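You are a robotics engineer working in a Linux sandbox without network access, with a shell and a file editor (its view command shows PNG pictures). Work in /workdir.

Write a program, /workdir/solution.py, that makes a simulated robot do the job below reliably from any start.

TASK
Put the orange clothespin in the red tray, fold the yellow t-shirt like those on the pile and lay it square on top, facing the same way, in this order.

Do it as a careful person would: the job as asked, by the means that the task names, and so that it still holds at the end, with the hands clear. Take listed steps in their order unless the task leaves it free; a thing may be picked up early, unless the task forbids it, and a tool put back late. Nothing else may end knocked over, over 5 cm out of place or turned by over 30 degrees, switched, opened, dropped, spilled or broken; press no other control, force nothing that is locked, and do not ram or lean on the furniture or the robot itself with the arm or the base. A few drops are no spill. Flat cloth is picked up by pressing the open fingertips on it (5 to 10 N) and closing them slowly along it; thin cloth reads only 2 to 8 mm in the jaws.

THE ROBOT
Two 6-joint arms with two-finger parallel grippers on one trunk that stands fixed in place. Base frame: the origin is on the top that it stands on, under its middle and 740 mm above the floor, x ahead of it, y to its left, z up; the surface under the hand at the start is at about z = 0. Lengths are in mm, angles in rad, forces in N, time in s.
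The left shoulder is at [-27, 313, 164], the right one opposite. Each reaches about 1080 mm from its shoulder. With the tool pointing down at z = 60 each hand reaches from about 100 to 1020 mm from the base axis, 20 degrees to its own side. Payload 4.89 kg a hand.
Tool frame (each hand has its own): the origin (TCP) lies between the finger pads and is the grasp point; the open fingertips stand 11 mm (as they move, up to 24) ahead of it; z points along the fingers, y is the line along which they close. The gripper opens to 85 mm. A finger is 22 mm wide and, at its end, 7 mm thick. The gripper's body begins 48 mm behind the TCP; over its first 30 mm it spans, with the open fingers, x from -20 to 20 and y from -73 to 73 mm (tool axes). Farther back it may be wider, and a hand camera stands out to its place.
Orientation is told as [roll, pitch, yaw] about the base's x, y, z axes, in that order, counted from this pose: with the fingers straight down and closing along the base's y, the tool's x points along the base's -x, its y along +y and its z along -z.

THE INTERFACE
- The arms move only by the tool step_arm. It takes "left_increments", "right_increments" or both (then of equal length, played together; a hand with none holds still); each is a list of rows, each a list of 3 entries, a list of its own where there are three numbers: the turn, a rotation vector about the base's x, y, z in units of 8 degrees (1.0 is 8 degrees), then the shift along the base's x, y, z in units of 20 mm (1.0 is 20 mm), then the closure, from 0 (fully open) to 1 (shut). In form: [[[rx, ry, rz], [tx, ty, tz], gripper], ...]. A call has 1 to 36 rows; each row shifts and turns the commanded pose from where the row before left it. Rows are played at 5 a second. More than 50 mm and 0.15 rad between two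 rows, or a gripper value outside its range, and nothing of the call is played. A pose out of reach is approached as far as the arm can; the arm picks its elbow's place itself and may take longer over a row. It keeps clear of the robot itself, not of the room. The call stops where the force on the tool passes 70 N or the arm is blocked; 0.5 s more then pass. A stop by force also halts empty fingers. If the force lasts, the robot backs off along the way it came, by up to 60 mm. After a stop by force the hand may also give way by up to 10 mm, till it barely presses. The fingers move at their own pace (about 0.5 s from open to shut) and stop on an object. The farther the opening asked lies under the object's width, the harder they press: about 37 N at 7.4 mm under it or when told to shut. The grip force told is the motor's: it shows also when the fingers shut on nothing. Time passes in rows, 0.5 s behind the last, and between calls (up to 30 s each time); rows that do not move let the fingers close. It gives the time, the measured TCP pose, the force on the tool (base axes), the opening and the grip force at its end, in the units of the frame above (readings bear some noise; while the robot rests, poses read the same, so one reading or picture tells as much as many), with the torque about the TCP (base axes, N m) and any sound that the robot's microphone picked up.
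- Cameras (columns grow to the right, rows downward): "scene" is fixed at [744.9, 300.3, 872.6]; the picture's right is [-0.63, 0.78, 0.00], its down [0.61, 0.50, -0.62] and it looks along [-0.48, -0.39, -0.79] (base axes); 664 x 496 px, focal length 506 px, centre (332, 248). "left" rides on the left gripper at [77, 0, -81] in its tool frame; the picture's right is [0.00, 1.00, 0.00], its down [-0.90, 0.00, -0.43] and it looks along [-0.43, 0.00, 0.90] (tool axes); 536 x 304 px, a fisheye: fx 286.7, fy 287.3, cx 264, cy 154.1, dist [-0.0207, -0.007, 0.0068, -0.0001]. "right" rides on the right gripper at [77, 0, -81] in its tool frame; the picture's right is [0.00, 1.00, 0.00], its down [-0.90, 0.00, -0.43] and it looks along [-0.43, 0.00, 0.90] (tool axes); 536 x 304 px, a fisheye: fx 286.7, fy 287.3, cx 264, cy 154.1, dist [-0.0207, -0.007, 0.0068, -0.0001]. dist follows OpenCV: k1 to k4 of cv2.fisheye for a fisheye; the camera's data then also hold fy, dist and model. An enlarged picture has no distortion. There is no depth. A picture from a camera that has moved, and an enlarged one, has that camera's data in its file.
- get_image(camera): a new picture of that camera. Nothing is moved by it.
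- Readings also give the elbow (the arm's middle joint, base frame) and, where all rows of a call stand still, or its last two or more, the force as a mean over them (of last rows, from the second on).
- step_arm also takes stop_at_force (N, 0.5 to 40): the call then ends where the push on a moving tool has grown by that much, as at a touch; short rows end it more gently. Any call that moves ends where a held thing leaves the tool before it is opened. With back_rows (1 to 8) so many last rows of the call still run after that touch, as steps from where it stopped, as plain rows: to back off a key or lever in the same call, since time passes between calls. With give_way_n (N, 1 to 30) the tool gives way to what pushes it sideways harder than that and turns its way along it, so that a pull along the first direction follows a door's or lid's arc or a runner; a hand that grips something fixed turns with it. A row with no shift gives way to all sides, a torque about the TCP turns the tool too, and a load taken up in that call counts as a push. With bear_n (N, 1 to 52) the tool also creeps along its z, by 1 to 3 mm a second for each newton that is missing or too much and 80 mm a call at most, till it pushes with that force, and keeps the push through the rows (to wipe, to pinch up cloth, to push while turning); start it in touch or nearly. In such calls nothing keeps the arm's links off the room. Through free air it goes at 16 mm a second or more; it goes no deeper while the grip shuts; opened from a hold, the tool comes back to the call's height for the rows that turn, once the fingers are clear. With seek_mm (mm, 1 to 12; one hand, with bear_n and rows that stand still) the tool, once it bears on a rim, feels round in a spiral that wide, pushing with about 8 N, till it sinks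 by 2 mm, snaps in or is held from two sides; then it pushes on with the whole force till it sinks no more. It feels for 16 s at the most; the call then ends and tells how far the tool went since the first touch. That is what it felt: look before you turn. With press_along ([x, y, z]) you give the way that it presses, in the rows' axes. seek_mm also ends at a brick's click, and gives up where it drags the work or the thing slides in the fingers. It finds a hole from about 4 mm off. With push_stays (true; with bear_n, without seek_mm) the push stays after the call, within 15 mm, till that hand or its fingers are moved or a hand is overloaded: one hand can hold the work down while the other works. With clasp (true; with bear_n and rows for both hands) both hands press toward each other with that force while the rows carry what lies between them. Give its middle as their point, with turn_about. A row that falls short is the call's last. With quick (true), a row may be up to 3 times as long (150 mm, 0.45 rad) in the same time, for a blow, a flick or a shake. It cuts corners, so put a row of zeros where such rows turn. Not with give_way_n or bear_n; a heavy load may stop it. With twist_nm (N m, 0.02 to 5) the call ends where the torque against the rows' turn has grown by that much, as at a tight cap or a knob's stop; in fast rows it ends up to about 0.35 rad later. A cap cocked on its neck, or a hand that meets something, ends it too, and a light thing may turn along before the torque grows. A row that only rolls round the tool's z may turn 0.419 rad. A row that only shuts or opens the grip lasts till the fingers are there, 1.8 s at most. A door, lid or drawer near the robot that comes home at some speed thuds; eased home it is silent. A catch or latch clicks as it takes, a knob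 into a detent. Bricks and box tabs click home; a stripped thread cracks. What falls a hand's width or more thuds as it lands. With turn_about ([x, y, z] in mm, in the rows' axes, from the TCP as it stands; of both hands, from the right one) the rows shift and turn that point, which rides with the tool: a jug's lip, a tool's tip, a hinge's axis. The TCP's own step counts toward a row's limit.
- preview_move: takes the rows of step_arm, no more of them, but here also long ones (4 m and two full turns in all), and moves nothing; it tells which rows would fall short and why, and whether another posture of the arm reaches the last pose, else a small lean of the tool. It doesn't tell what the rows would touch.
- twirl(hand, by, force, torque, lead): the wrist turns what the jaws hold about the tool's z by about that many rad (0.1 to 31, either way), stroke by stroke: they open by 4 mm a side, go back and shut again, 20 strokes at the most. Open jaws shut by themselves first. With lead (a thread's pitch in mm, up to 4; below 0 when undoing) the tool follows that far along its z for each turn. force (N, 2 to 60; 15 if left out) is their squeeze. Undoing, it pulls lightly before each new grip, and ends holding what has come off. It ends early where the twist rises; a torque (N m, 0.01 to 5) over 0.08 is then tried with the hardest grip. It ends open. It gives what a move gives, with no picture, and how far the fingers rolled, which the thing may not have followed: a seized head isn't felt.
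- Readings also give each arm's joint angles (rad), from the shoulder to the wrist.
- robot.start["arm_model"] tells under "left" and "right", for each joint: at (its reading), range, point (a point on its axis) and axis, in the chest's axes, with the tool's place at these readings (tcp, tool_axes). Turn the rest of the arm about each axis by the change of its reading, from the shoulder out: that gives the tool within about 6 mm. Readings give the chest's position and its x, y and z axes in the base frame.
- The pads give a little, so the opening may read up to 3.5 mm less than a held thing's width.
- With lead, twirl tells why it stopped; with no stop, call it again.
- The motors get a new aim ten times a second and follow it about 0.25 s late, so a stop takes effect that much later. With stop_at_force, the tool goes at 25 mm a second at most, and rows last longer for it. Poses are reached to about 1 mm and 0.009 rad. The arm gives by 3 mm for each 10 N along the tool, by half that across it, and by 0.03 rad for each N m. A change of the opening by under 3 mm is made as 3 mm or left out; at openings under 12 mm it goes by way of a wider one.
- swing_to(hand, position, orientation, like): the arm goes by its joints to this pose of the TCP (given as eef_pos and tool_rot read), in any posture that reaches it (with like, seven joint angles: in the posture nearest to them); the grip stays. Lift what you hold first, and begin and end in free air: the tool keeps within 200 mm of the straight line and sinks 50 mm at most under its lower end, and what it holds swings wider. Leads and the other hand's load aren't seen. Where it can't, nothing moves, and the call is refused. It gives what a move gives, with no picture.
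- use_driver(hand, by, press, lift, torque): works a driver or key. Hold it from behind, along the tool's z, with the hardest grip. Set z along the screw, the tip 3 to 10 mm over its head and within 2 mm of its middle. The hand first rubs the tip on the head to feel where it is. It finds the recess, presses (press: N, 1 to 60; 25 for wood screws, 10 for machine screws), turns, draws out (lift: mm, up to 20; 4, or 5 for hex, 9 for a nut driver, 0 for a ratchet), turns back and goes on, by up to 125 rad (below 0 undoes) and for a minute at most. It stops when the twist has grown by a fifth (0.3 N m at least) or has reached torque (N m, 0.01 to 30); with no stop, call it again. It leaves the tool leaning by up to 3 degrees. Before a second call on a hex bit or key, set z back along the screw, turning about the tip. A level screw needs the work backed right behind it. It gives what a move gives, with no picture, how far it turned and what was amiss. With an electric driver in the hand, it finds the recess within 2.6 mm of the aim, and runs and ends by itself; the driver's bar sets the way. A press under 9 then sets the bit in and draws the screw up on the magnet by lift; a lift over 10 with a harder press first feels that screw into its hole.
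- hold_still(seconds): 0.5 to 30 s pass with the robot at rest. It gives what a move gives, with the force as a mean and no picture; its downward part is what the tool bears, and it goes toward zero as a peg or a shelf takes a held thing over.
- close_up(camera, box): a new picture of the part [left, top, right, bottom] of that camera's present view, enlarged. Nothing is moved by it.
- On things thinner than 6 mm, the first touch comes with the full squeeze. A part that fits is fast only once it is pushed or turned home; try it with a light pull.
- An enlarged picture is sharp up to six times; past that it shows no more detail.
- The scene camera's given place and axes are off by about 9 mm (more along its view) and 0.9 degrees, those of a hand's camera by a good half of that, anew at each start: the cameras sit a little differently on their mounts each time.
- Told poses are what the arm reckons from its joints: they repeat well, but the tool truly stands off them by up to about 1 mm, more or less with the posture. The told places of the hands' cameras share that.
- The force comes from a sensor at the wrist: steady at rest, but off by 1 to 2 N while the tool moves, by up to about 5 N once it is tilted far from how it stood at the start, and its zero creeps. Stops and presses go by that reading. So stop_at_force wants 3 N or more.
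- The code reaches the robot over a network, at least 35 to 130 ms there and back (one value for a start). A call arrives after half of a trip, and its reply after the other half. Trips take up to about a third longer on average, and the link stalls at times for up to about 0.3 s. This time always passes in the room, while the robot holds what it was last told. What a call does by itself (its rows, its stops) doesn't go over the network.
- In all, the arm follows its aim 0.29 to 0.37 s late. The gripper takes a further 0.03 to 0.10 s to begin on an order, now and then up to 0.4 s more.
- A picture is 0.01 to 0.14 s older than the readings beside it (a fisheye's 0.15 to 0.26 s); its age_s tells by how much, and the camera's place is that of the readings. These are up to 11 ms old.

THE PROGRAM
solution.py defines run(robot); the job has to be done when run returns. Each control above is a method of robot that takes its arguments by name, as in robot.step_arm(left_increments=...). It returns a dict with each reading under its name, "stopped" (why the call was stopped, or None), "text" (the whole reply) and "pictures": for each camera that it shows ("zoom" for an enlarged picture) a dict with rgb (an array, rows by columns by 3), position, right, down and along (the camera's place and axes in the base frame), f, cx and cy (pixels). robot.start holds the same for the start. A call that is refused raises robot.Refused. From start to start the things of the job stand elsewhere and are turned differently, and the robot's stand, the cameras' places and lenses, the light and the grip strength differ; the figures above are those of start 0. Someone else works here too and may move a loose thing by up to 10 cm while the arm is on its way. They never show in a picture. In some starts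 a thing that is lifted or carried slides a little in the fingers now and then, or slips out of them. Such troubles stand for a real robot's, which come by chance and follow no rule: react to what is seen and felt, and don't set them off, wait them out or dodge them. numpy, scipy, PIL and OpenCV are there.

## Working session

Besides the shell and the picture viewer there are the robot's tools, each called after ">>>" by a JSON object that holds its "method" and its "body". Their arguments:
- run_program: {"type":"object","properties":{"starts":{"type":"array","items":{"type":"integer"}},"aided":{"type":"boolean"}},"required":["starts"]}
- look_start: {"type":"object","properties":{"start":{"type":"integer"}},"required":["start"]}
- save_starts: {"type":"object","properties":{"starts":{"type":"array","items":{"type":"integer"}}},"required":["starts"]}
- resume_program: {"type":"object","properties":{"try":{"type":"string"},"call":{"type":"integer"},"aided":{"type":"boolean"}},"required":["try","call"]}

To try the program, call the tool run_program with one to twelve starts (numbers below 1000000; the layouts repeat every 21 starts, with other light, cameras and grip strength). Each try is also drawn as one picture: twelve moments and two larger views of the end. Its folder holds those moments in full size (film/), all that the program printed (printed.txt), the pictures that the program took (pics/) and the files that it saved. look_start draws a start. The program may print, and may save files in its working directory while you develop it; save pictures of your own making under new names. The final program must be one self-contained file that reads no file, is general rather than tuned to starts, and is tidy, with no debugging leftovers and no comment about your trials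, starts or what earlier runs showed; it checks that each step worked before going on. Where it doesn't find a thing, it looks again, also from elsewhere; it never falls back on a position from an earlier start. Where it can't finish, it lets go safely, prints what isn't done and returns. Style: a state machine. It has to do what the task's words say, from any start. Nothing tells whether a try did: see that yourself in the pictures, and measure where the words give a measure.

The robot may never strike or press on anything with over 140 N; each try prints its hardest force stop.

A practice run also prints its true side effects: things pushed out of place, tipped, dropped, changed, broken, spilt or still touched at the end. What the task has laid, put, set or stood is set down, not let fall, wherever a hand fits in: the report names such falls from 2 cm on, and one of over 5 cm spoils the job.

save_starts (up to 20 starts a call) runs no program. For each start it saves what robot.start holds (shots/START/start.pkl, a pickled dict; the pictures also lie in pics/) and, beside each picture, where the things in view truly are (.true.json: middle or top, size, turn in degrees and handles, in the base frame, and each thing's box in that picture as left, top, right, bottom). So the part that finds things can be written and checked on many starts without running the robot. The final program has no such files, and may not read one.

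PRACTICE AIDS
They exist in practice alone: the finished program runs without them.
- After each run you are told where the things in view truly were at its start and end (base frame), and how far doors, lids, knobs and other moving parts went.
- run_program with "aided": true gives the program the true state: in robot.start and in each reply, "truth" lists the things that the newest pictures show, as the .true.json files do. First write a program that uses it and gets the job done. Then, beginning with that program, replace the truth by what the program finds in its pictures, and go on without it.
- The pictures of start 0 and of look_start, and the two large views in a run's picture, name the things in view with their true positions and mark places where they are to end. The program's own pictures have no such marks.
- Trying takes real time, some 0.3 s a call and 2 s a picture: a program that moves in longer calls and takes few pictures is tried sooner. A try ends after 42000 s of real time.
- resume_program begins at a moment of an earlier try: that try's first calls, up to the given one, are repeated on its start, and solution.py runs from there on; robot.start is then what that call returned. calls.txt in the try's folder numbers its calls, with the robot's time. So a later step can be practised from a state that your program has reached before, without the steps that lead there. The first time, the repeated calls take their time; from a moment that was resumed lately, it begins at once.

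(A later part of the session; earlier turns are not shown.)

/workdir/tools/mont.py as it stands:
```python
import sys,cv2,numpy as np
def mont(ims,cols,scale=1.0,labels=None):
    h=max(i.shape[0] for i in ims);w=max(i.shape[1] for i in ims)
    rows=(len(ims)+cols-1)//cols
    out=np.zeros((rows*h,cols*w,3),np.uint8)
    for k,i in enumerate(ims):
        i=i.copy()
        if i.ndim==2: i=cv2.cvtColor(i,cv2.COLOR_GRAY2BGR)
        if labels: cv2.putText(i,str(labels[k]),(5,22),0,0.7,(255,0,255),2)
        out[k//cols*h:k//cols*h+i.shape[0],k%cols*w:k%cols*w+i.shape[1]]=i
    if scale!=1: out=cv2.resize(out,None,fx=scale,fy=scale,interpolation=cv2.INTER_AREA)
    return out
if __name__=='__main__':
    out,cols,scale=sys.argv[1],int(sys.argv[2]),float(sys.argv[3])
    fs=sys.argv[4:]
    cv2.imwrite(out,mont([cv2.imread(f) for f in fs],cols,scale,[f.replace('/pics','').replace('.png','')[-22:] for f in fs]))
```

View /workdir/view/a.png

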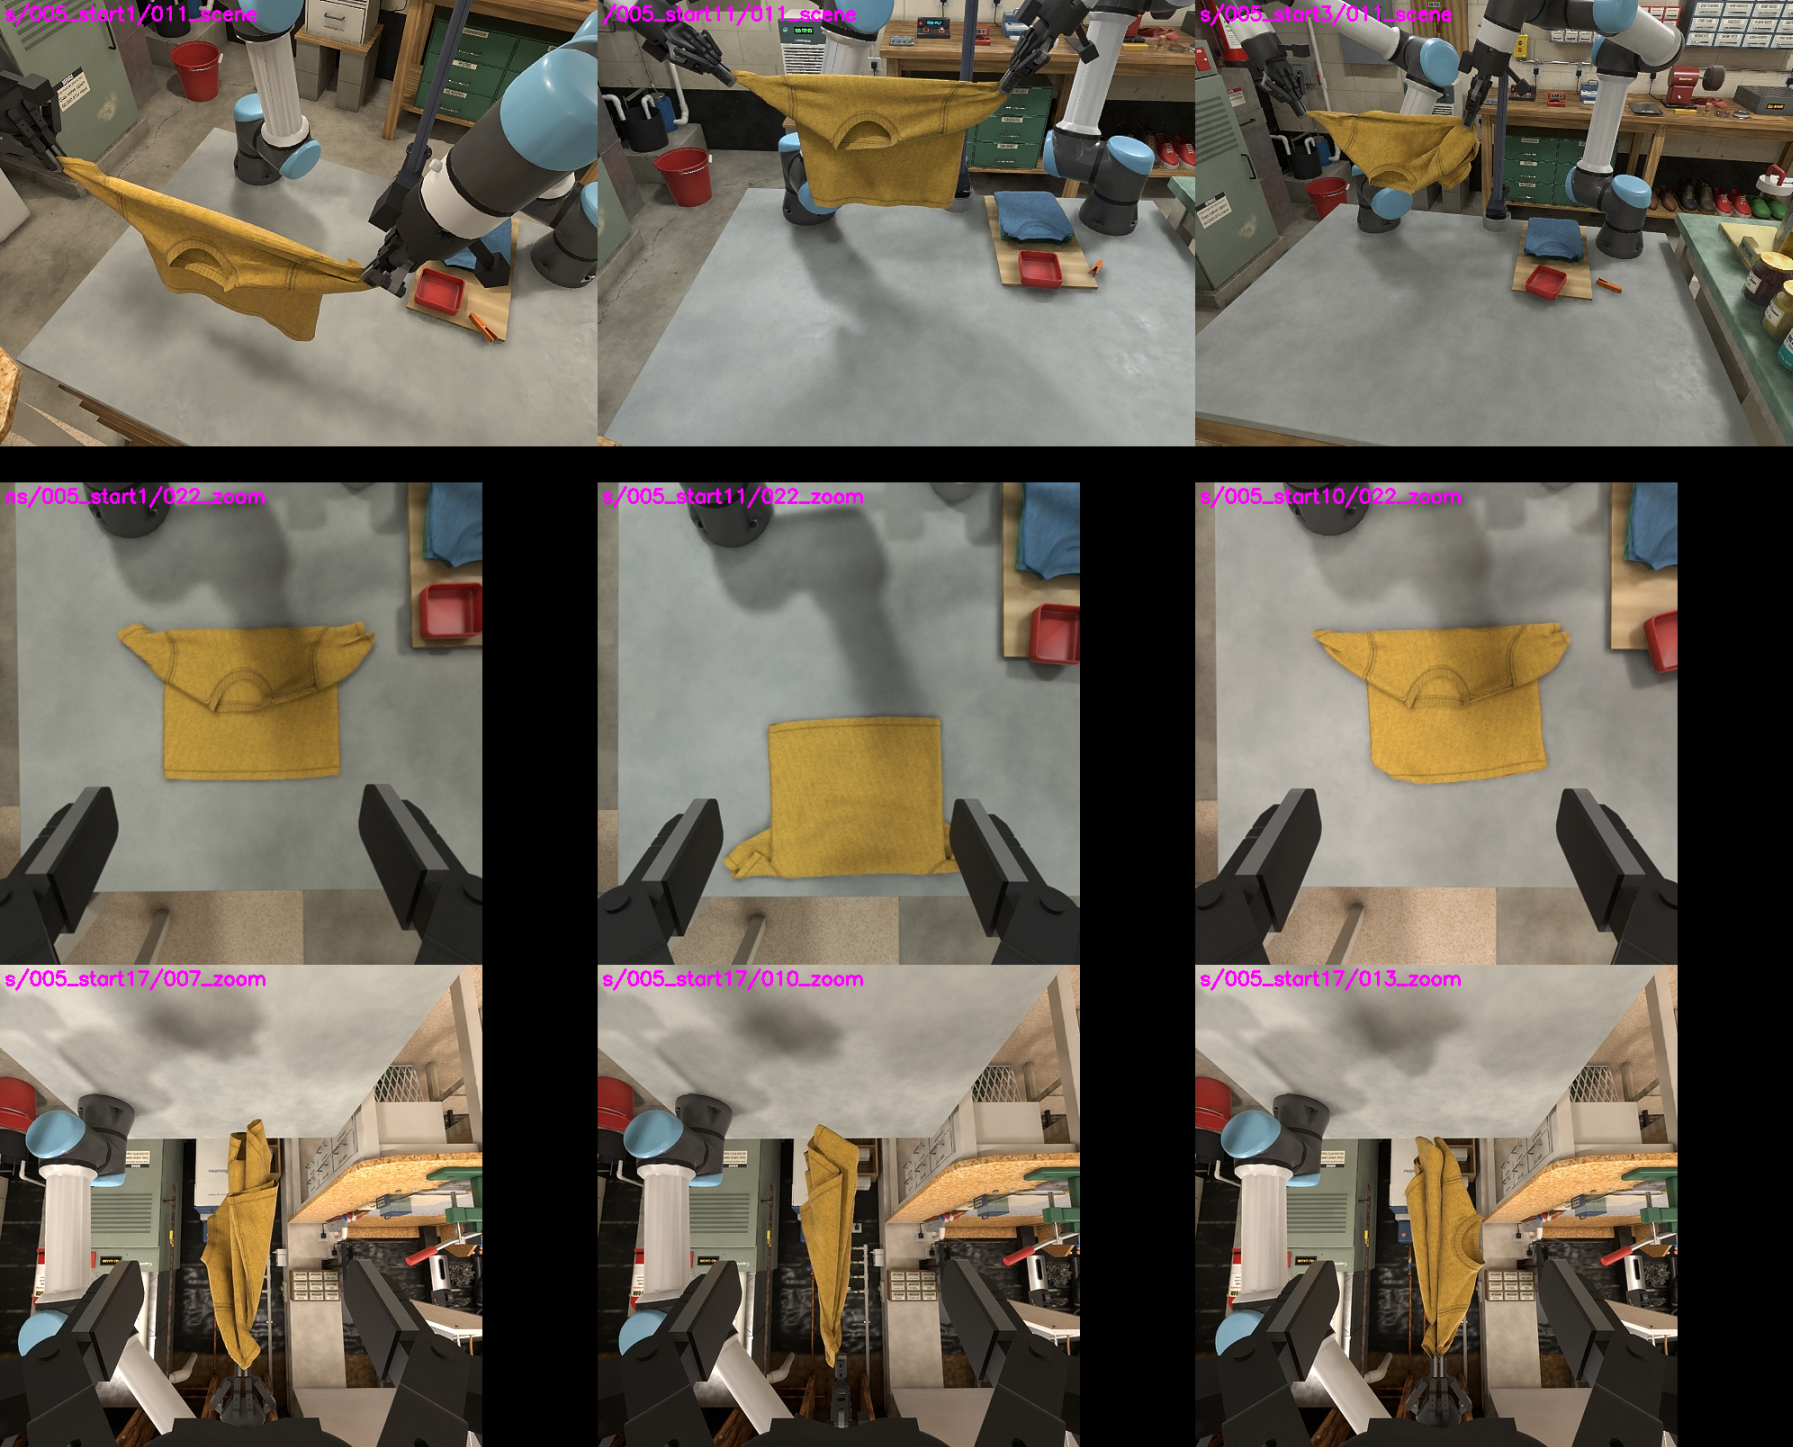

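```bash
cd /workdir
cat > dev/base2.py <<'E'
import math, time
import numpy as np, cv2
from scipy.spatial.transform import Rotation
HANDS = ("left", "right")
BASE = {"left": np.array([60.0, 420.0]), "right": np.array([60.0, -420.0])}
TOOL_DOWN = np.diag([-1.0, 1.0, -1.0])
T0 = time.time()
def log(*a):
    with open("log.txt", "a") as f: print(f"[{time.time()-T0:.0f}]", *a, file=f)
def I(a): return np.round(np.array(a, float)).astype(int).tolist()
def unit(v): v = np.asarray(v, float); return v / np.linalg.norm(v)
def perp(v): return np.array([-v[1], v[0]])
def direction(a): return np.array([math.cos(a), math.sin(a)])
def angle(v): return math.atan2(v[1], v[0])
def wrap(a): return (a + math.pi) % (2 * math.pi) - math.pi
def ahead(w): return 24 - 57.15 * (0.9947 - math.cos(math.asin(-0.103 + w / 114.3)))
def pose(xy, z, yaw, lean=(0, 0), w=0.0): return np.array([xy[0], xy[1], z, yaw, lean[0], lean[1], w], float)
def turn_of(p): return Rotation.from_rotvec([-p[5], p[4], 0]) * Rotation.from_rotvec([0, 0, p[3]])
def axes_of(p): return turn_of(p).as_matrix() @ TOOL_DOWN
def tcp_of(p): return p[:3] - ahead(p[6]) * axes_of(p)[:, 2]
def drop(p):
    A = axes_of(p); return 11 * abs(A[2, 0]) + (p[6] / 2 + 7) * abs(A[2, 1])
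def on_top(p, z):
    p = p.copy(); p[2] = z + drop(p); return p
def moved(p, xy=(0, 0), z=0, w=None):
    p = p.copy(); p[:2] += xy; p[2] += z
    if w is not None: p[6] = w
    return p
def heading(h, xy):
    d = np.asarray(xy)[:2] - BASE[h]; off = math.asin(min(1, 133 / np.linalg.norm(d)))
    return angle(d) + (off if h == "left" else -off)
def yaw_for(h, xy, camera_side):
    hd = heading(h, xy); return hd + wrap(angle(-np.asarray(camera_side)) - hd)
def yaw_closing(h, xy, closing):
    hd = heading(h, xy); return hd + wrap(2 * (angle(closing) - math.pi / 2 - hd)) / 2
def view_pose(target, height, yaw, z=0.0):
    p = pose((0, 0), 0, yaw, 0.4445 * direction(yaw), 85)
    p[:3] = np.array([target[0], target[1], z + height]) - axes_of(p) @ np.array([77.0, 0, -81 - ahead(85)])
    return p
class Arms:
    def __init__(s, robot):
        s.r = robot; s.last = dict(robot.start); s.truth = {}; s.take(robot.start)
        s.at = {h: s.measured(h) for h in HANDS}
    def measured(s, h):
        R = Rotation.from_euler("xyz", s.last[h + "_tool_rot"]); up = R.apply([0, 0, 1])
        lean = up[:2] / max(np.hypot(*up[:2]), 1e-9) * math.acos(np.clip(up[2], -1, 1))
        yaw = (Rotation.from_rotvec([-lean[1], lean[0], 0]).inv() * R).as_rotvec()[2]
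        q = s.last[h + "_joint angles"]; guess = q[6] - q[0] if h == "left" else q[0] - q[6]
        w = s.last[h + "_grip_width"]; w = 0 if s.last[h + "_finger_force"] > 5 else min(w, 85)
        p = pose((0, 0), 0, guess + wrap(yaw - guess), lean, w)
        p[:3] = np.array(s.last[h + "_eef_pos"]) + ahead(w) * axes_of(p)[:, 2]
        return p
    def take(s, r):
        s.last.update(r)
        for t in r.get("truth", []): s.truth[t["name"]] = t
        return r
    def rows(s, paths, step, quick=False):
        at = {h: s.at[h] for h in paths}; rows = {h: [] for h in paths}
        for k in range(len(next(iter(paths.values())))):
            n = 1
            while True:
                seg = {h: [at[h] + (paths[h][k] - at[h]) * i / n for i in range(n + 1)] for h in paths}
                new = {h: [[((turn_of(b) * turn_of(a).inv()).as_rotvec() / math.radians(8)).tolist(), ((tcp_of(b) - tcp_of(a)) / 20).tolist(), float(np.clip(1 - b[6] / 85, 0, 1))] for a, b in zip(v, v[1:])] for h, v in seg.items()}
                over = max(max(np.linalg.norm(r[0]) * math.radians(8) / (0.43 if quick else 0.145), np.linalg.norm(r[1]) * 20 / step) for v in new.values() for r in v)
                if over <= 1: break
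                n = max(n + 1, math.ceil(n * over))
            for h in paths: rows[h] += new[h]; at[h] = paths[h][k]
        return rows
    def move(s, paths, step=48.0, **kw):
        paths = {h: [v] if isinstance(v, np.ndarray) else list(v) for h, v in paths.items()}
        rows = s.rows(paths, step, kw.get("quick")); n = len(next(iter(rows.values())))
        for k in range(0, n, 36):
            r = s.take(s.r.step_arm(**{h + "_increments": v[k:k + 36] for h, v in rows.items()}, **kw))
            if r["stopped"]: log("STOP", r["stopped"][:110]); break
        for h in paths:
            m = s.measured(h); goal = paths[h][-1]
            err = np.linalg.norm(tcp_of(m) - tcp_of(goal)); ea = (turn_of(m) * turn_of(goal).inv()).magnitude()
            if r["stopped"] or err > 12 or ea > 0.1:
                if not r["stopped"]: log("SHORT", h, round(err), round(ea, 2), I(goal[:3]), [l for l in r["text"].split("\n") if "short" in l])
                m[6] = goal[6]; s.at[h] = m
            else: s.at[h] = goal.copy()
        return r
    def pic(s, cam, box=None):
        r = s.take(s.r.get_image(camera=cam) if box is None else s.r.close_up(camera=cam, box=box))
        return r["pictures"]["zoom" if box is not None else cam]
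    def state(s, tag=""):
        L = s.last
        log(tag, "t", L["t"], *[f"{h[0]}: p{I(s.measured(h)[:3])} F{I(L[h+'_wrist_force'])} w{L[h+'_grip_width']}" for h in HANDS])
    def tell(s, tag=""):
        y = s.truth["yellow t-shirt"]
        log(tag, "own", I(y["own_corners"]), "neck", I(y["neck"]), "open", y["lies_open"], "top", y["top_z"], "corners", I(np.array(y["corners"])[:, :2]))
        return y
def project(c, P):
    d = np.asarray(P, float) - c["position"]
    x, y, z = d @ c["right"], d @ c["down"], d @ c["along"]
    z = np.where(z > 1, z, 1e-3)
    return np.stack([c["cx"] + c["f"] * x / z, c["cy"] + c["f"] * y / z], -1)
def yellow_points(c, z):
    hsv = cv2.cvtColor(c["rgb"], cv2.COLOR_RGB2HSV)
    m = ((hsv[..., 0] > 15) & (hsv[..., 0] < 33) & (hsv[..., 1] > 150)).astype(np.uint8)
    n, lab, st, _ = cv2.connectedComponentsWithStats(cv2.morphologyEx(m, cv2.MORPH_OPEN, np.ones((3, 3))))
    v, u = np.nonzero(lab == 1 + np.argmax(st[1:, 4]))
    d = np.outer((u - c["cx"]) / c["f"], c["right"]) + np.outer((v - c["cy"]) / c["f"], c["down"]) + c["along"]
    return (c["position"] + d * ((z - c["position"][2]) / d[:, 2:3]))[:, :2]
E
cat > dev/e4.py <<'E'
KEYS = {(505,-483):0, (496,-462):1, (513,-473):2, (496,-509):3, (493,-485):4, (502,-462):5, (474,-429):6, (461,-454):7, (425,-478):8, (334,-436):9, (445,-511):10, (480,-428):11}
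def pinch(a, grips, n=4, press=2.0):
    """grips: hand -> (open pose, shut pose), both at touch height"""
    a.move({h: [moved(g[0], z=70)] for h, g in grips.items()})
    a.move({h: [moved(g[0], z=12), moved(g[0], z=3), moved(g[0], z=-press)] for h, g in grips.items()}, step=32); a.state(" down")
    a.move({h: [moved(g[0] + (g[1] - g[0]) * k / n, z=-press + 0.3 * (k % 2)) for k in range(1, n + 1)] + [moved(g[1], z=-press + 0.4)] for h, g in grips.items()}); a.state(" shut")
def edge_grip(h, inner, out, w, yaw, lean=(0, 0), z=1.0, still=1.0):
    """inner finger at inner; outer finger w further along out"""
    return (on_top(pose(inner + out * w / 2, 0, yaw, lean, w), z), on_top(pose(inner + out * w / 2 * (1 - still), 0, yaw, lean, 0), z))
def survey(a, at, height=620):
    a.move({"left": [moved(a.at["left"], z=60), pose((480, 380), 330, 0, w=85)], "right": [moved(a.at["right"], z=60), view_pose(at + [-50, 0], height, 0.0)]})
    c = a.pic("right", [104, 0, 424, 304]); return c
def run(robot):
    a = Arms(robot)
    y = a.truth["yellow t-shirt"]; c = np.array(y["centre"])[:2]; nk = np.array(y["neck"])[:2] - c
    V = min(KEYS.items(), key=lambda kv: np.hypot(*(c - kv[0])))[1]; log("variant", V)
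    for ly, ry, lh, lp in ((0, 0, 480, (330, 200)), (-1.6, 1.5, 400, (430, 250)), (1.4, -1.5, 350, (480, 230))):
        a.move({"left": view_pose(lp, lh, ly), "right": view_pose(c, lh, ry)})
        for h in HANDS: a.pic(h, [114, 4, 414, 304])
    board = np.array(a.truth["laundry board"]["centre"])[:2]; pile = a.truth["folded blue t-shirt"]; T = board[0] + 635; log(board, pile)
    dl = angle(nk) - math.atan2(-58, 83); ex = direction(dl); ey = perp(ex)
    A = c - 33 * ex - 98 * ey; B = c - 28 * ex + 100 * ey
    g = {"right": pose(A, 0, dl - 1.57, -0.2 * ey, 62), "left": pose(B, 0, dl - 1.57, 0.35 * ey, 62)}
    a.move({"left": moved(g["left"], (0, 80), 170), "right": moved(g["right"], z=170)})
    pinch(a, {h: (on_top(p, 0.5), on_top(moved(p, w=0), 0.5)) for h, p in g.items()}, n=(6, 4, 10)[V % 3])
    y0 = -200
    def both(x, z, half): return {"left": pose((x, y0 + half), z, -1.57, (0, 0.45)), "right": pose((x, y0 - half), z, -1.57, (0, -0.45))}
    def seq(*ps): return {h: [p[h] for p in ps] for h in HANDS}
    x1 = T - 100
    a.move(seq({h: moved(a.at[h], z=60) for h in HANDS}, both(520, 400, 150), both(560, 400, 200))); a.state("up")
    a.move(seq(both(x1 - 60, 390, 228), both(x1, 300, 228), both(x1 - 340, 15, 228))); a.state("laid")
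    a.move({h: [moved(a.at[h], w=45), moved(a.at[h], z=1, w=45), moved(a.at[h], (0, s * 30), 50, 45)] for h, s in zip(HANDS, (1, -1))})
    survey(a, np.array([x1 - 200, y0])); y = a.tell("S1")
    # hem lay
    own = np.array(y["own_corners"])[:, :2]; hem = sorted(own[:2], key=lambda p: -p[1]); v = unit(hem[0] - hem[1]); u = -perp(v)
    if np.linalg.norm(hem[0] - hem[1]) < 250: log("bad S1"); return
    mode = V % 2; g = {}
    for h, p, s in zip(HANDS, hem, (1, -1)):
        if mode == 0: out = u; inner = p - 22 * u - s * 14 * v
        else: out = unit(u + s * v); inner = p - 32 * out
        g[h] = edge_grip(h, inner, out, 36, yaw_for(h, inner, -s * perp(out) * (1 if h == "right" else -1)), still=(1.0, 0.0)[V // 2 % 2])
    a.move({h: moved(g[h][0], z=150) for h in HANDS})
    pinch(a, g)
    half = np.linalg.norm(a.at["left"][:2] - a.at["right"][:2]) / 2 + 2
    phi = math.radians(45); u2 = direction(phi); v2 = perp(u2); dphi = phi - angle(u)
    H = np.array([T - 175, 40.0]); yaws = {h: a.at[h][3] + dphi for h in HANDS}
    def hb(back, z, ln): return {h: pose(H - back * u2 + s * half * v2, z, yaws[h], ln * u2) for h, s in zip(HANDS, (1, -1))}
    a.move(seq({h: moved(a.at[h], -40 * u, 120) for h in HANDS}, hb(300, 450, 0.2), hb(400, 450, 0.3))); a.state("hang"); a.pic("scene"); a.tell("hang")
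    a.move(seq(hb(390, 410, 0.3), hb(30, 35, 0.6), hb(0, 10, 0.6)), step=(48, 30)[V // 6]); a.state("laid")
    a.move({h: [moved(a.at[h], w=30), moved(a.at[h], z=1, w=30), moved(a.at[h], 30 * u2, 40, 30)] for h in HANDS})
    mid = H - 200 * u2
    survey(a, mid); y = a.tell("S2")
    own = np.array(y["own_corners"])[:, :2]; neck = np.array(y["neck"])[:2]; hc = own[:2].mean(0); u = unit(hc - neck); v = perp(u)
    log("len", np.linalg.norm(hc - neck).round(), "own uv", I((own - neck) @ np.array([u, v]).T))
    if y["lies_open"] < 0.8: log("bad S2"); return
    E = (92, 86, 80)[V // 4]
    for s in (1, -1):
        own = np.array(a.truth["yellow t-shirt"]["own_corners"])[:, :2]
        if s == 1: idx = (np.argmax(own[:2] @ v), 2 + np.argmax(own[2:] @ v))
        else: idx = (1 - idx[0], 5 - idx[1])
        out = s * v
        pts = {"left": own[idx[0]] - 18 * u - 20 * out, "right": own[idx[1]] + 4 * u - 28 * out}
        g = {h: edge_grip(h, p, out, 36, yaw_for(h, p, u if h == "left" else -u), still=1.0) for h, p in pts.items()}
        if s == 1: pass
        for h in HANDS: g[h][0][3] = g[h][1][3] = yaw_closing(h, pts[h], out)
        a.move({h: moved(g[h][0], z=160) for h in HANDS})
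        pinch(a, g)
        paths = {}
        for h, p in pts.items():
            r = (p - neck) @ out - E - 3; cen = p - r * out
            paths[h] = [pose(cen + r * math.cos(t) * out, 3 + 0.88 * r * math.sin(t) + 9 * t / math.pi, g[h][0][3], -(0.5, 0.0)[V % 2] * out * t / math.pi) for t in np.linspace(0, math.pi, 11)[1:]]
        a.move(paths); a.state("folded")
        a.move({h: [moved(a.at[h], -8 * out, 2, w=22), moved(a.at[h], -9 * out, 3, w=24), moved(a.at[h], -30 * out, 45, 24)] for h in HANDS})
        cam = survey(a, mid, 520); y = a.tell("side")
        P = (yellow_points(cam, 5) - neck) @ np.array([u, v]).T
        log("widths", [I(np.percentile(P[np.abs(P[:, 0] - k) < 10, 1], [0, 100])) for k in (40, 130, 220, 310, 380)], "u", I(np.percentile(P[:, 0], [0, 100])))
    # half fold
    own = np.array(y["own_corners"])[:, :2]; uh = ((own[:2] - neck) @ u).mean(); neck = np.array(y["neck"])[:2]
    pts = {h: neck + (uh - 24) * u + s * (E - 26) * v for h, s in zip(HANDS, (1, -1))}
    g = {h: edge_grip(h, pts[h], u, 40, yaw_for(h, pts[h], s * v), 0.2 * s * v, z=2.5) for h, s in zip(HANDS, (1, -1))}
    a.move({h: moved(g[h][0], z=160) for h in HANDS}); pinch(a, g, press=2.5)
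    r = (uh - 24 - 34) / 2
    a.move({h: [pose(pts[h] - r * (1 - math.cos(t)) * u, 5 + 0.8 * r * math.sin(t) + 20 * t / math.pi, g[h][0][3], 0.2 * s * v - 0.3 * u * t / math.pi) for t in np.linspace(0, math.pi, 14)[1:]] for h, s in zip(HANDS, (1, -1))}); a.state("half")
    a.move({h: [moved(a.at[h], -8 * u, 2, w=26), moved(a.at[h], -9 * u, 3, w=28), moved(a.at[h], -25 * u, 45, 28)] for h in HANDS})
    cam = survey(a, neck + 110 * u, 420); y = a.tell("half")
    P = (yellow_points(cam, 15) - neck) @ np.array([u, v]).T
    log("widths", [I(np.percentile(P[np.abs(P[:, 0] - k) < 10, 1], [0, 100])) for k in (40, 100, 160)], "u", I(np.percentile(P[:, 0], [0, 100])))
    # take by the fold edge
    cs = (np.array(y["corners"])[:, :2] - neck) @ u; ue = np.percentile(P[np.abs(P[:, 1]) < 30, 0], 100)
    edge = neck + ue * u + np.percentile(P[np.abs(P[:, 0] - ue + 40) < 10, 1], [0, 100]).mean() * v
    yaw = yaw_for("left", edge, v)
    def jaw(lower, w, ln, z=0.0):
        p = on_top(pose((0, 0), 0, yaw, ln * u, w), z); p[:2] = lower - u * (w / 2) * math.cos(ln); return p
    a.move({"right": view_pose((450, -480), 450, 0.0), "left": moved(jaw(edge + 15 * u, 50, 0.5), z=120)})
    k = V % 3
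    if k == 0: ps = [jaw(edge + 12 * u, 55, 0.9), jaw(edge - 25 * u, 55, 0.9, -0.5)] + [jaw(edge - (25 + 2 * i) * u, w, 0.9, -0.5) for i, w in enumerate((44, 33, 22, 11, 0, 0))]
    elif k == 1: ps = [jaw(edge + 12 * u, 55, 0.2)] + [jaw(edge + d * u, w, ln, -0.7) for d, w, ln in ((6, 49, 0.25), (0, 44, 0.32), (-8, 37, 0.42), (-16, 30, 0.54), (-24, 23, 0.66), (-30, 14, 0.75), (-33, 0, 0.8), (-34, 0, 0.8))]
    else: ps = [jaw(edge + 12 * u, 60, 0.55), jaw(edge - 12 * u, 60, 0.55, -0.5)] + [jaw(edge - (12 + 5 * i) * u, w, 0.55, -0.5) for i, w in enumerate((48, 36, 24, 12, 0, 0))]
    a.move({"left": [moved(ps[0], z=30), ps[0]]}, step=30); a.state("at edge")
    a.move({"left": ps[1:]}, step=12); a.state("scooped"); a.pic("left"); a.pic("scene")
    a.move({"left": [pose(edge - 60 * u, 120, yaw, 0.5 * u), pose(edge - 200 * u, 260, yaw), pose(edge - 200 * u, 310, yaw)]}); a.state("lifted"); a.pic("scene"); a.pic("right"); a.tell("lifted")
    pc = np.array(pile["centre"])[:2]; f = direction(math.radians(pile["yaw"] + 90)); f = f if f[0] > 0 else -f
    yaw2 = yaw + wrap(angle(f) - angle(u))
    def at(d, z, ln): return pose(pc + d * f, z, yaw2, -ln * f)
    a.move({"left": [at(200, 310, 0), at(125, 275, 0.1)]}); a.pic("scene"); a.state("over")
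    a.move({"left": [at(100, 240, 0.25), at(20, 175, 0.55), at(-50, 105, 0.8), at(-88, 68, 0.9)]}, step=30); a.state("placed"); a.pic("scene")
    p = a.at["left"]
    a.move({"left": [moved(p, 6 * f, 6, 36), moved(p, 6 * f, 7, 36), moved(p, -40 * f, 15, 36), moved(p, -60 * f, 90, 36)]})
    a.move({"right": view_pose(pc + [80, -60], 420, 0.6)})
    a.pic("right", [114, 4, 414, 304]); a.pic("scene"); a.tell("end"); a.state("end")
E
cat dev/base2.py dev/e4.py > solution.py; python3 -m pyflakes solution.py 2>/dev/null; python3 -c "import ast;ast.parse(open('solution.py').read())"
```

```text
(no output)
```

```bash
cd /workdir; sed -i 's/view_pose(at + \[-50, 0\]/view_pose(at + [50, 0]/; s/hb(0, 10, 0.6))/hb(0, 13, 0.6))/' dev/e4.py; cat dev/base2.py dev/e4.py > solution.py
```

```text
(no output)
```

>>> {"method": "run_program", "body": {"starts": [1,3,5,9,11,17,13,10,0,4,2,16], "aided": true}}

```text
start 1: the program ran to its end; ended at 144 s after 68 calls; force stops 0; side effects: none; picture: runs/006_start1/film.png
truly, at the start (base frame, mm): orange clothespin middle [332.0, 258.0, 19.0], turned -35.0 degrees; red tray inside top [286.0, 151.0, 15.0], turned -89.0 degrees; yellow t-shirt middle [505.0, -483.0, 28.0], its own corners (two of the hem, then the upper outer ends) [[441.0, -474.0, 2.0], [481.0, -557.0, 2.0], [514.0, -580.0, 1.0], [451.0, -408.0, 1.0]], the middle of its top edge [607.0, -490.0, 2.0], 21% lying open; red tray middle [286.0, 151.0, 26.0], turned -89.0 degrees
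truly, at the end (base frame, mm): orange clothespin middle [332.0, 258.0, 19.0], turned -35.0 degrees; red tray inside top [286.0, 151.0, 15.0], turned -89.0 degrees; yellow t-shirt middle [103.0, 190.0, 69.0], its own corners (two of the hem, then the upper outer ends) [[180.0, 229.0, 67.0], [175.0, 175.0, 56.0], [218.0, 108.0, 19.0], [114.0, 151.0, 75.0]], the middle of its top edge [192.0, 179.0, 56.0], 27% lying open; folded blue t-shirt middle [102.0, 195.0, 42.0], turned -88.0 degrees; folded green t-shirt middle [100.0, 199.0, 21.0], turned -90.0 degrees; laundry board middle [157.0, 199.0, 6.0], turned -89.0 degrees; red tray middle [286.0, 151.0, 26.0], turned -89.0 degrees

start 3: the program ran to its end; ended at 129 s after 68 calls; force stops 0; side effects: none; picture: runs/006_start3/film.png
truly, at the start (base frame, mm): orange clothespin middle [280.0, 365.0, 8.0], turned 152.0 degrees; red tray inside top [318.0, 188.0, 15.0], turned 160.0 degrees; yellow t-shirt middle [496.0, -462.0, 28.0], its own corners (two of the hem, then the upper outer ends) [[431.0, -450.0, 2.0], [468.0, -534.0, 2.0], [501.0, -558.0, 1.0], [444.0, -384.0, 1.0]], the middle of its top edge [597.0, -473.0, 2.0], 20% lying open; canning lid middle [480.0, 680.0, 211.0], turned -10.0 degrees; canning lid middle [380.0, 680.0, 211.0], turned -10.0 degrees; empty can middle [565.0, 670.0, 161.0], turned 10.0 degrees; new apple sauce jar middle [480.0, 680.0, 157.0], turned -10.0 degrees; new plum jam jar middle [380.0, 680.0, 157.0], turned -10.0 degrees; empty can middle [640.0, 670.0, 161.0], turned -30.0 degrees; empty can middle [640.0, 755.0, 161.0], turned 50.0 degrees
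truly, at the end (base frame, mm): orange clothespin middle [280.0, 365.0, 8.0], turned 152.0 degrees; red tray inside top [318.0, 188.0, 15.0], turned 160.0 degrees; yellow t-shirt middle [80.0, 210.0, 70.0], its own corners (two of the hem, then the upper outer ends) [[183.0, 252.0, 66.0], [161.0, 197.0, 56.0], [104.0, 175.0, 63.0], [94.0, 193.0, 79.0]], the middle of its top edge [192.0, 208.0, 86.0], 24% lying open; folded blue t-shirt middle [104.0, 202.0, 42.0], turned -89.0 degrees; folded green t-shirt middle [103.0, 205.0, 21.0], turned -91.0 degrees; laundry board middle [160.0, 205.0, 6.0], turned -90.0 degrees; red tray middle [318.0, 188.0, 26.0], turned 160.0 degrees

start 5: the program ran to its end; ended at 131 s after 68 calls; force stops 0; side effects: none; picture: runs/006_start5/film.png
truly, at the start (base frame, mm): orange clothespin middle [294.0, 262.0, 19.0], turned -108.0 degrees; red tray inside top [288.0, 155.0, 15.0], turned -90.0 degrees; yellow t-shirt middle [513.0, -473.0, 28.0], its own corners (two of the hem, then the upper outer ends) [[451.0, -452.0, 2.0], [475.0, -540.0, 2.0], [505.0, -569.0, 1.0], [473.0, -388.0, 1.0]], the middle of its top edge [612.0, -498.0, 2.0], 21% lying open; red tray middle [288.0, 155.0, 26.0], turned -90.0 degrees
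truly, at the end (base frame, mm): orange clothespin middle [294.0, 262.0, 19.0], turned -108.0 degrees; red tray inside top [288.0, 155.0, 15.0], turned -90.0 degrees; yellow t-shirt middle [124.0, 199.0, 71.0], its own corners (two of the hem, then the upper outer ends) [[174.0, 270.0, 56.0], [187.0, 125.0, 54.0], [216.0, 121.0, 20.0], [168.0, 208.0, 57.0]], the middle of its top edge [188.0, 197.0, 54.0], 29% lying open; folded blue t-shirt middle [105.0, 202.0, 42.0], turned -89.0 degrees; folded green t-shirt middle [103.0, 205.0, 21.0], turned -91.0 degrees; laundry board middle [160.0, 205.0, 6.0], turned -90.0 degrees; red tray middle [288.0, 155.0, 26.0], turned -90.0 degrees

start 9: the program ran to its end; ended at 146 s after 68 calls; force stops 0; side effects: none; picture: runs/006_start9/film.png
truly, at the start (base frame, mm): orange clothespin middle [353.0, 222.0, 8.0], turned -176.0 degrees; red tray inside top [282.0, 125.0, 15.0], turned -93.0 degrees; yellow t-shirt middle [496.0, -509.0, 28.0], its own corners (two of the hem, then the upper outer ends) [[431.0, -500.0, 2.0], [471.0, -583.0, 2.0], [505.0, -605.0, 1.0], [441.0, -433.0, 1.0]], the middle of its top edge [597.0, -516.0, 2.0], 20% lying open; red tray middle [282.0, 125.0, 26.0], turned -93.0 degrees
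truly, at the end (base frame, mm): orange clothespin middle [353.0, 222.0, 8.0], turned -176.0 degrees; red tray inside top [282.0, 125.0, 15.0], turned -93.0 degrees; yellow t-shirt middle [110.0, 175.0, 73.0], its own corners (two of the hem, then the upper outer ends) [[138.0, 217.0, 54.0], [184.0, 119.0, 54.0], [249.0, 120.0, 46.0], [113.0, 121.0, 81.0]], the middle of its top edge [181.0, 171.0, 58.0], 26% lying open; folded blue t-shirt middle [101.0, 181.0, 42.0], turned -91.0 degrees; folded green t-shirt middle [100.0, 182.0, 21.0], turned -94.0 degrees; laundry board middle [156.0, 181.0, 6.0], turned -93.0 degrees; red tray middle [282.0, 125.0, 26.0], turned -93.0 degrees

start 11: the program ran to its end; ended at 126 s after 68 calls; force stops 0; side effects: none; picture: runs/006_start11/film.png
truly, at the start (base frame, mm): orange clothespin middle [283.0, 317.0, 15.0], turned -129.0 degrees; red tray inside top [309.0, 174.0, 15.0], turned 175.0 degrees; yellow t-shirt middle [493.0, -485.0, 28.0], its own corners (two of the hem, then the upper outer ends) [[428.0, -485.0, 2.0], [479.0, -561.0, 2.0], [516.0, -579.0, 1.0], [428.0, -418.0, 1.0]], the middle of its top edge [595.0, -477.0, 2.0], 21% lying open; red tray middle [309.0, 174.0, 26.0], turned 175.0 degrees
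truly, at the end (base frame, mm): orange clothespin middle [283.0, 317.0, 15.0], turned -129.0 degrees; red tray inside top [309.0, 174.0, 15.0], turned 175.0 degrees; yellow t-shirt middle [91.0, 197.0, 70.0], its own corners (two of the hem, then the upper outer ends) [[172.0, 224.0, 60.0], [160.0, 157.0, 58.0], [159.0, 138.0, 63.0], [122.0, 163.0, 85.0]], the middle of its top edge [196.0, 202.0, 61.0], 25% lying open; folded blue t-shirt middle [103.0, 192.0, 42.0], turned -89.0 degrees; folded green t-shirt middle [102.0, 195.0, 21.0], turned -92.0 degrees; laundry board middle [159.0, 195.0, 6.0], turned -90.0 degrees; red tray middle [309.0, 174.0, 26.0], turned 175.0 degrees

start 17: the program ran to its end; ended at 132 s after 68 calls; force stops 0; side effects: none; picture: runs/006_start17/film.png
truly, at the start (base frame, mm): orange clothespin middle [301.0, 363.0, 8.0], turned -174.0 degrees; red tray inside top [339.0, 190.0, 15.0], turned 85.0 degrees; yellow t-shirt middle [502.0, -462.0, 28.0], its own corners (two of the hem, then the upper outer ends) [[437.0, -458.0, 2.0], [483.0, -537.0, 2.0], [519.0, -557.0, 1.0], [442.0, -391.0, 1.0]], the middle of its top edge [604.0, -461.0, 2.0], 20% lying open; empty can middle [565.0, 670.0, 161.0], turned 10.0 degrees; canning lid middle [480.0, 680.0, 211.0], turned -10.0 degrees; empty can middle [640.0, 670.0, 161.0], turned -30.0 degrees; new apple sauce jar middle [480.0, 680.0, 157.0], turned -10.0 degrees; canning lid middle [380.0, 680.0, 211.0], turned -10.0 degrees; empty can middle [640.0, 755.0, 161.0], turned 50.0 degrees; new plum jam jar middle [380.0, 680.0, 157.0], turned -10.0 degrees
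truly, at the end (base frame, mm): orange clothespin middle [301.0, 363.0, 8.0], turned -174.0 degrees; red tray inside top [339.0, 190.0, 15.0], turned 85.0 degrees; yellow t-shirt middle [76.0, 178.0, 71.0], its own corners (two of the hem, then the upper outer ends) [[163.0, 211.0, 60.0], [148.0, 165.0, 57.0], [88.0, 151.0, 78.0], [102.0, 162.0, 88.0]], the middle of its top edge [188.0, 184.0, 63.0], 24% lying open; folded blue t-shirt middle [104.0, 183.0, 42.0], turned -88.0 degrees; folded green t-shirt middle [102.0, 187.0, 21.0], turned -91.0 degrees; laundry board middle [159.0, 187.0, 6.0], turned -89.0 degrees; red tray middle [339.0, 190.0, 26.0], turned 85.0 degrees

start 13: the program ran to its end; ended at 141 s after 68 calls; force stops 0; side effects: none; picture: runs/006_start13/film.png
truly, at the start (base frame, mm): orange clothespin middle [257.0, 260.0, 19.0], turned 172.0 degrees; red tray inside top [368.0, 240.0, 11.0], turned 62.0 degrees; yellow t-shirt middle [474.0, -429.0, 28.0], its own corners (two of the hem, then the upper outer ends) [[413.0, -406.0, 2.0], [434.0, -495.0, 2.0], [462.0, -525.0, 1.0], [438.0, -343.0, 1.0]], the middle of its top edge [572.0, -458.0, 2.0], 20% lying open; red tray middle [369.0, 240.0, 22.0], turned 62.0 degrees
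truly, at the end (base frame, mm): orange clothespin middle [257.0, 260.0, 19.0], turned 172.0 degrees; red tray inside top [366.0, 242.0, 11.0], turned 65.0 degrees; yellow t-shirt middle [98.0, 200.0, 71.0], its own corners (two of the hem, then the upper outer ends) [[193.0, 251.0, 56.0], [162.0, 186.0, 59.0], [88.0, 162.0, 79.0], [217.0, 282.0, 33.0]], the middle of its top edge [185.0, 211.0, 59.0], 26% lying open; folded blue t-shirt middle [98.0, 199.0, 42.0], turned -88.0 degrees; folded green t-shirt middle [96.0, 203.0, 21.0], turned -90.0 degrees; laundry board middle [153.0, 203.0, 6.0], turned -89.0 degrees; red tray middle [367.0, 242.0, 22.0], turned 65.0 degrees

start 10: the program ran to its end; ended at 134 s after 68 calls; force stops 0; side effects: none; picture: runs/006_start10/film.png
truly, at the start (base frame, mm): orange clothespin middle [345.0, 330.0, 15.0], turned 147.0 degrees; red tray inside top [333.0, 203.0, 15.0], turned 14.0 degrees; yellow t-shirt middle [461.0, -454.0, 28.0], its own corners (two of the hem, then the upper outer ends) [[396.0, -455.0, 2.0], [449.0, -530.0, 2.0], [485.0, -548.0, 1.0], [395.0, -388.0, 1.0]], the middle of its top edge [563.0, -445.0, 2.0], 20% lying open; red tray middle [333.0, 203.0, 26.0], turned 14.0 degrees
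truly, at the end (base frame, mm): orange clothespin middle [345.0, 330.0, 15.0], turned 147.0 degrees; red tray inside top [333.0, 203.0, 15.0], turned 14.0 degrees; yellow t-shirt middle [92.0, 195.0, 70.0], its own corners (two of the hem, then the upper outer ends) [[155.0, 227.0, 63.0], [167.0, 174.0, 60.0], [105.0, 150.0, 72.0], [132.0, 177.0, 86.0]], the middle of its top edge [206.0, 220.0, 54.0], 25% lying open; folded blue t-shirt middle [105.0, 202.0, 42.0], turned -89.0 degrees; folded green t-shirt middle [103.0, 205.0, 21.0], turned -91.0 degrees; laundry board middle [160.0, 205.0, 6.0], turned -90.0 degrees; red tray middle [333.0, 203.0, 26.0], turned 14.0 degrees

start 0: the program ran to its end; ended at 161 s after 68 calls; force stops 0; side effects: none; picture: runs/006_start0/film.png
truly, at the start (base frame, mm): orange clothespin middle [370.0, 253.0, 8.0], turned 159.0 degrees; red tray inside top [288.0, 155.0, 15.0], turned -90.0 degrees; yellow t-shirt middle [425.0, -478.0, 28.0], its own corners (two of the hem, then the upper outer ends) [[374.0, -437.0, 2.0], [365.0, -528.0, 2.0], [383.0, -566.0, 1.0], [416.0, -385.0, 1.0]], the middle of its top edge [508.0, -536.0, 2.0], 20% lying open; red tray middle [288.0, 155.0, 26.0], turned -90.0 degrees
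truly, at the end (base frame, mm): orange clothespin middle [370.0, 253.0, 8.0], turned 159.0 degrees; red tray inside top [288.0, 155.0, 15.0], turned -90.0 degrees; yellow t-shirt middle [85.0, 197.0, 72.0], its own corners (two of the hem, then the upper outer ends) [[182.0, 220.0, 64.0], [157.0, 194.0, 65.0], [94.0, 170.0, 67.0], [115.0, 145.0, 77.0]], the middle of its top edge [203.0, 188.0, 62.0], 24% lying open; folded blue t-shirt middle [105.0, 202.0, 42.0], turned -89.0 degrees; folded green t-shirt middle [103.0, 205.0, 21.0], turned -91.0 degrees; laundry board middle [160.0, 205.0, 6.0], turned -90.0 degrees; red tray middle [288.0, 155.0, 26.0], turned -90.0 degrees

start 4: the program crashed; ended at 11 s after 9 calls; force stops 0; side effects: none; picture: runs/006_start4/film.png
truly, at the start (base frame, mm): orange clothespin middle [188.0, 341.0, 8.0], turned 80.0 degrees; red tray inside top [218.0, 191.0, 15.0], turned 100.0 degrees; yellow t-shirt middle [334.0, -436.0, 28.0], its own corners (two of the hem, then the upper outer ends) [[274.0, -409.0, 2.0], [289.0, -500.0, 2.0], [315.0, -531.0, 1.0], [303.0, -348.0, 1.0]], the middle of its top edge [429.0, -472.0, 2.0], 21% lying open; canning lid middle [380.0, 680.0, 211.0], turned -10.0 degrees; empty can middle [465.0, 670.0, 161.0], turned 10.0 degrees; empty can middle [540.0, 670.0, 161.0], turned -30.0 degrees; canning lid middle [280.0, 680.0, 211.0], turned -10.0 degrees; new apple sauce jar middle [380.0, 680.0, 157.0], turned -10.0 degrees; new plum jam jar middle [280.0, 680.0, 157.0], turned -10.0 degrees; empty can middle [540.0, 755.0, 161.0], turned 50.0 degrees
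truly, at the end (base frame, mm): orange clothespin middle [188.0, 341.0, 8.0], turned 80.0 degrees; red tray inside top [218.0, 191.0, 15.0], turned 100.0 degrees; yellow t-shirt middle [334.0, -436.0, 28.0], its own corners (two of the hem, then the upper outer ends) [[274.0, -409.0, 2.0], [289.0, -500.0, 2.0], [315.0, -531.0, 1.0], [303.0, -348.0, 1.0]], the middle of its top edge [429.0, -472.0, 2.0], 21% lying open; red tray middle [218.0, 191.0, 26.0], turned 100.0 degrees; empty can middle [465.0, 670.0, 161.0], turned 10.0 degrees; empty can middle [540.0, 670.0, 161.0], turned -30.0 degrees; canning lid middle [380.0, 680.0, 211.0], turned -10.0 degrees; new apple sauce jar middle [380.0, 680.0, 157.0], turned -10.0 degrees
Traceback (most recent call last):
  File "solution.py", line 124, in run
    board = np.array(a.truth["laundry board"]["centre"])[:2]; pile = a.truth["folded blue t-shirt"]; T = board[0] + 635; log(board, pile)
                     ~~~~~~~^^^^^^^^^^^^^^^^^
KeyError: 'laundry board'

start 2: the program ran to its end; ended at 138 s after 68 calls; force stops 0; side effects: wj tee is still touched; picture: runs/006_start2/film.png
truly, at the start (base frame, mm): orange clothespin middle [293.0, 303.0, 19.0], turned -105.0 degrees; red tray inside top [263.0, 149.0, 15.0], turned -96.0 degrees; yellow t-shirt middle [445.0, -511.0, 28.0], its own corners (two of the hem, then the upper outer ends) [[392.0, -473.0, 2.0], [390.0, -565.0, 2.0], [409.0, -601.0, 1.0], [431.0, -419.0, 1.0]], the middle of its top edge [532.0, -563.0, 2.0], 21% lying open; canning lid middle [430.0, 630.0, 211.0], turned -10.0 degrees; empty can middle [515.0, 620.0, 161.0], turned 10.0 degrees; canning lid middle [330.0, 630.0, 211.0], turned -10.0 degrees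; new apple sauce jar middle [430.0, 630.0, 157.0], turned -10.0 degrees; empty can middle [590.0, 620.0, 161.0], turned -30.0 degrees; new plum jam jar middle [330.0, 630.0, 157.0], turned -10.0 degrees; empty can middle [590.0, 705.0, 161.0], turned 50.0 degrees; jar sealer pump middle [185.0, 750.0, 256.0], slid to -0.0 (shut 0.0, open 40.0)
truly, at the end (base frame, mm): orange clothespin middle [293.0, 303.0, 19.0], turned -105.0 degrees; red tray inside top [263.0, 149.0, 15.0], turned -96.0 degrees; yellow t-shirt middle [62.0, 213.0, 72.0], its own corners (two of the hem, then the upper outer ends) [[132.0, 221.0, 67.0], [135.0, 189.0, 58.0], [53.0, 178.0, 74.0], [74.0, 224.0, 67.0]], the middle of its top edge [148.0, 197.0, 54.0], 22% lying open; folded blue t-shirt middle [85.0, 216.0, 42.0], turned -95.0 degrees; folded green t-shirt middle [83.0, 215.0, 21.0], turned -98.0 degrees; laundry board middle [141.0, 213.0, 6.0], turned -96.0 degrees; red tray middle [263.0, 149.0, 26.0], turned -96.0 degrees
truly, parts that move: jar sealer pump slides from 0 (shut) to 40 (open) mm: -0 at the start, -0 to -0 on the way, -0 at the end

start 16: the program ran to its end; ended at 164 s after 68 calls; force stops 0; side effects: none; picture: runs/006_start16/film.png
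truly, at the start (base frame, mm): orange clothespin middle [276.0, 321.0, 15.0], turned 161.0 degrees; red tray inside top [283.0, 139.0, 15.0], turned -94.0 degrees; yellow t-shirt middle [480.0, -428.0, 28.0], its own corners (two of the hem, then the upper outer ends) [[427.0, -390.0, 2.0], [424.0, -481.0, 2.0], [444.0, -517.0, 1.0], [466.0, -335.0, 1.0]], the middle of its top edge [567.0, -481.0, 2.0], 20% lying open; red tray middle [283.0, 139.0, 26.0], turned -94.0 degrees
truly, at the end (base frame, mm): orange clothespin middle [276.0, 321.0, 15.0], turned 161.0 degrees; red tray inside top [283.0, 139.0, 15.0], turned -94.0 degrees; yellow t-shirt middle [80.0, 202.0, 72.0], its own corners (two of the hem, then the upper outer ends) [[175.0, 233.0, 59.0], [138.0, 203.0, 59.0], [98.0, 147.0, 70.0], [118.0, 150.0, 92.0]], the middle of its top edge [196.0, 211.0, 54.0], 24% lying open; folded blue t-shirt middle [103.0, 198.0, 42.0], turned -93.0 degrees; folded green t-shirt middle [102.0, 198.0, 21.0], turned -95.0 degrees; laundry board middle [159.0, 197.0, 6.0], turned -94.0 degrees; red tray middle [283.0, 139.0, 26.0], turned -94.0 degrees
```

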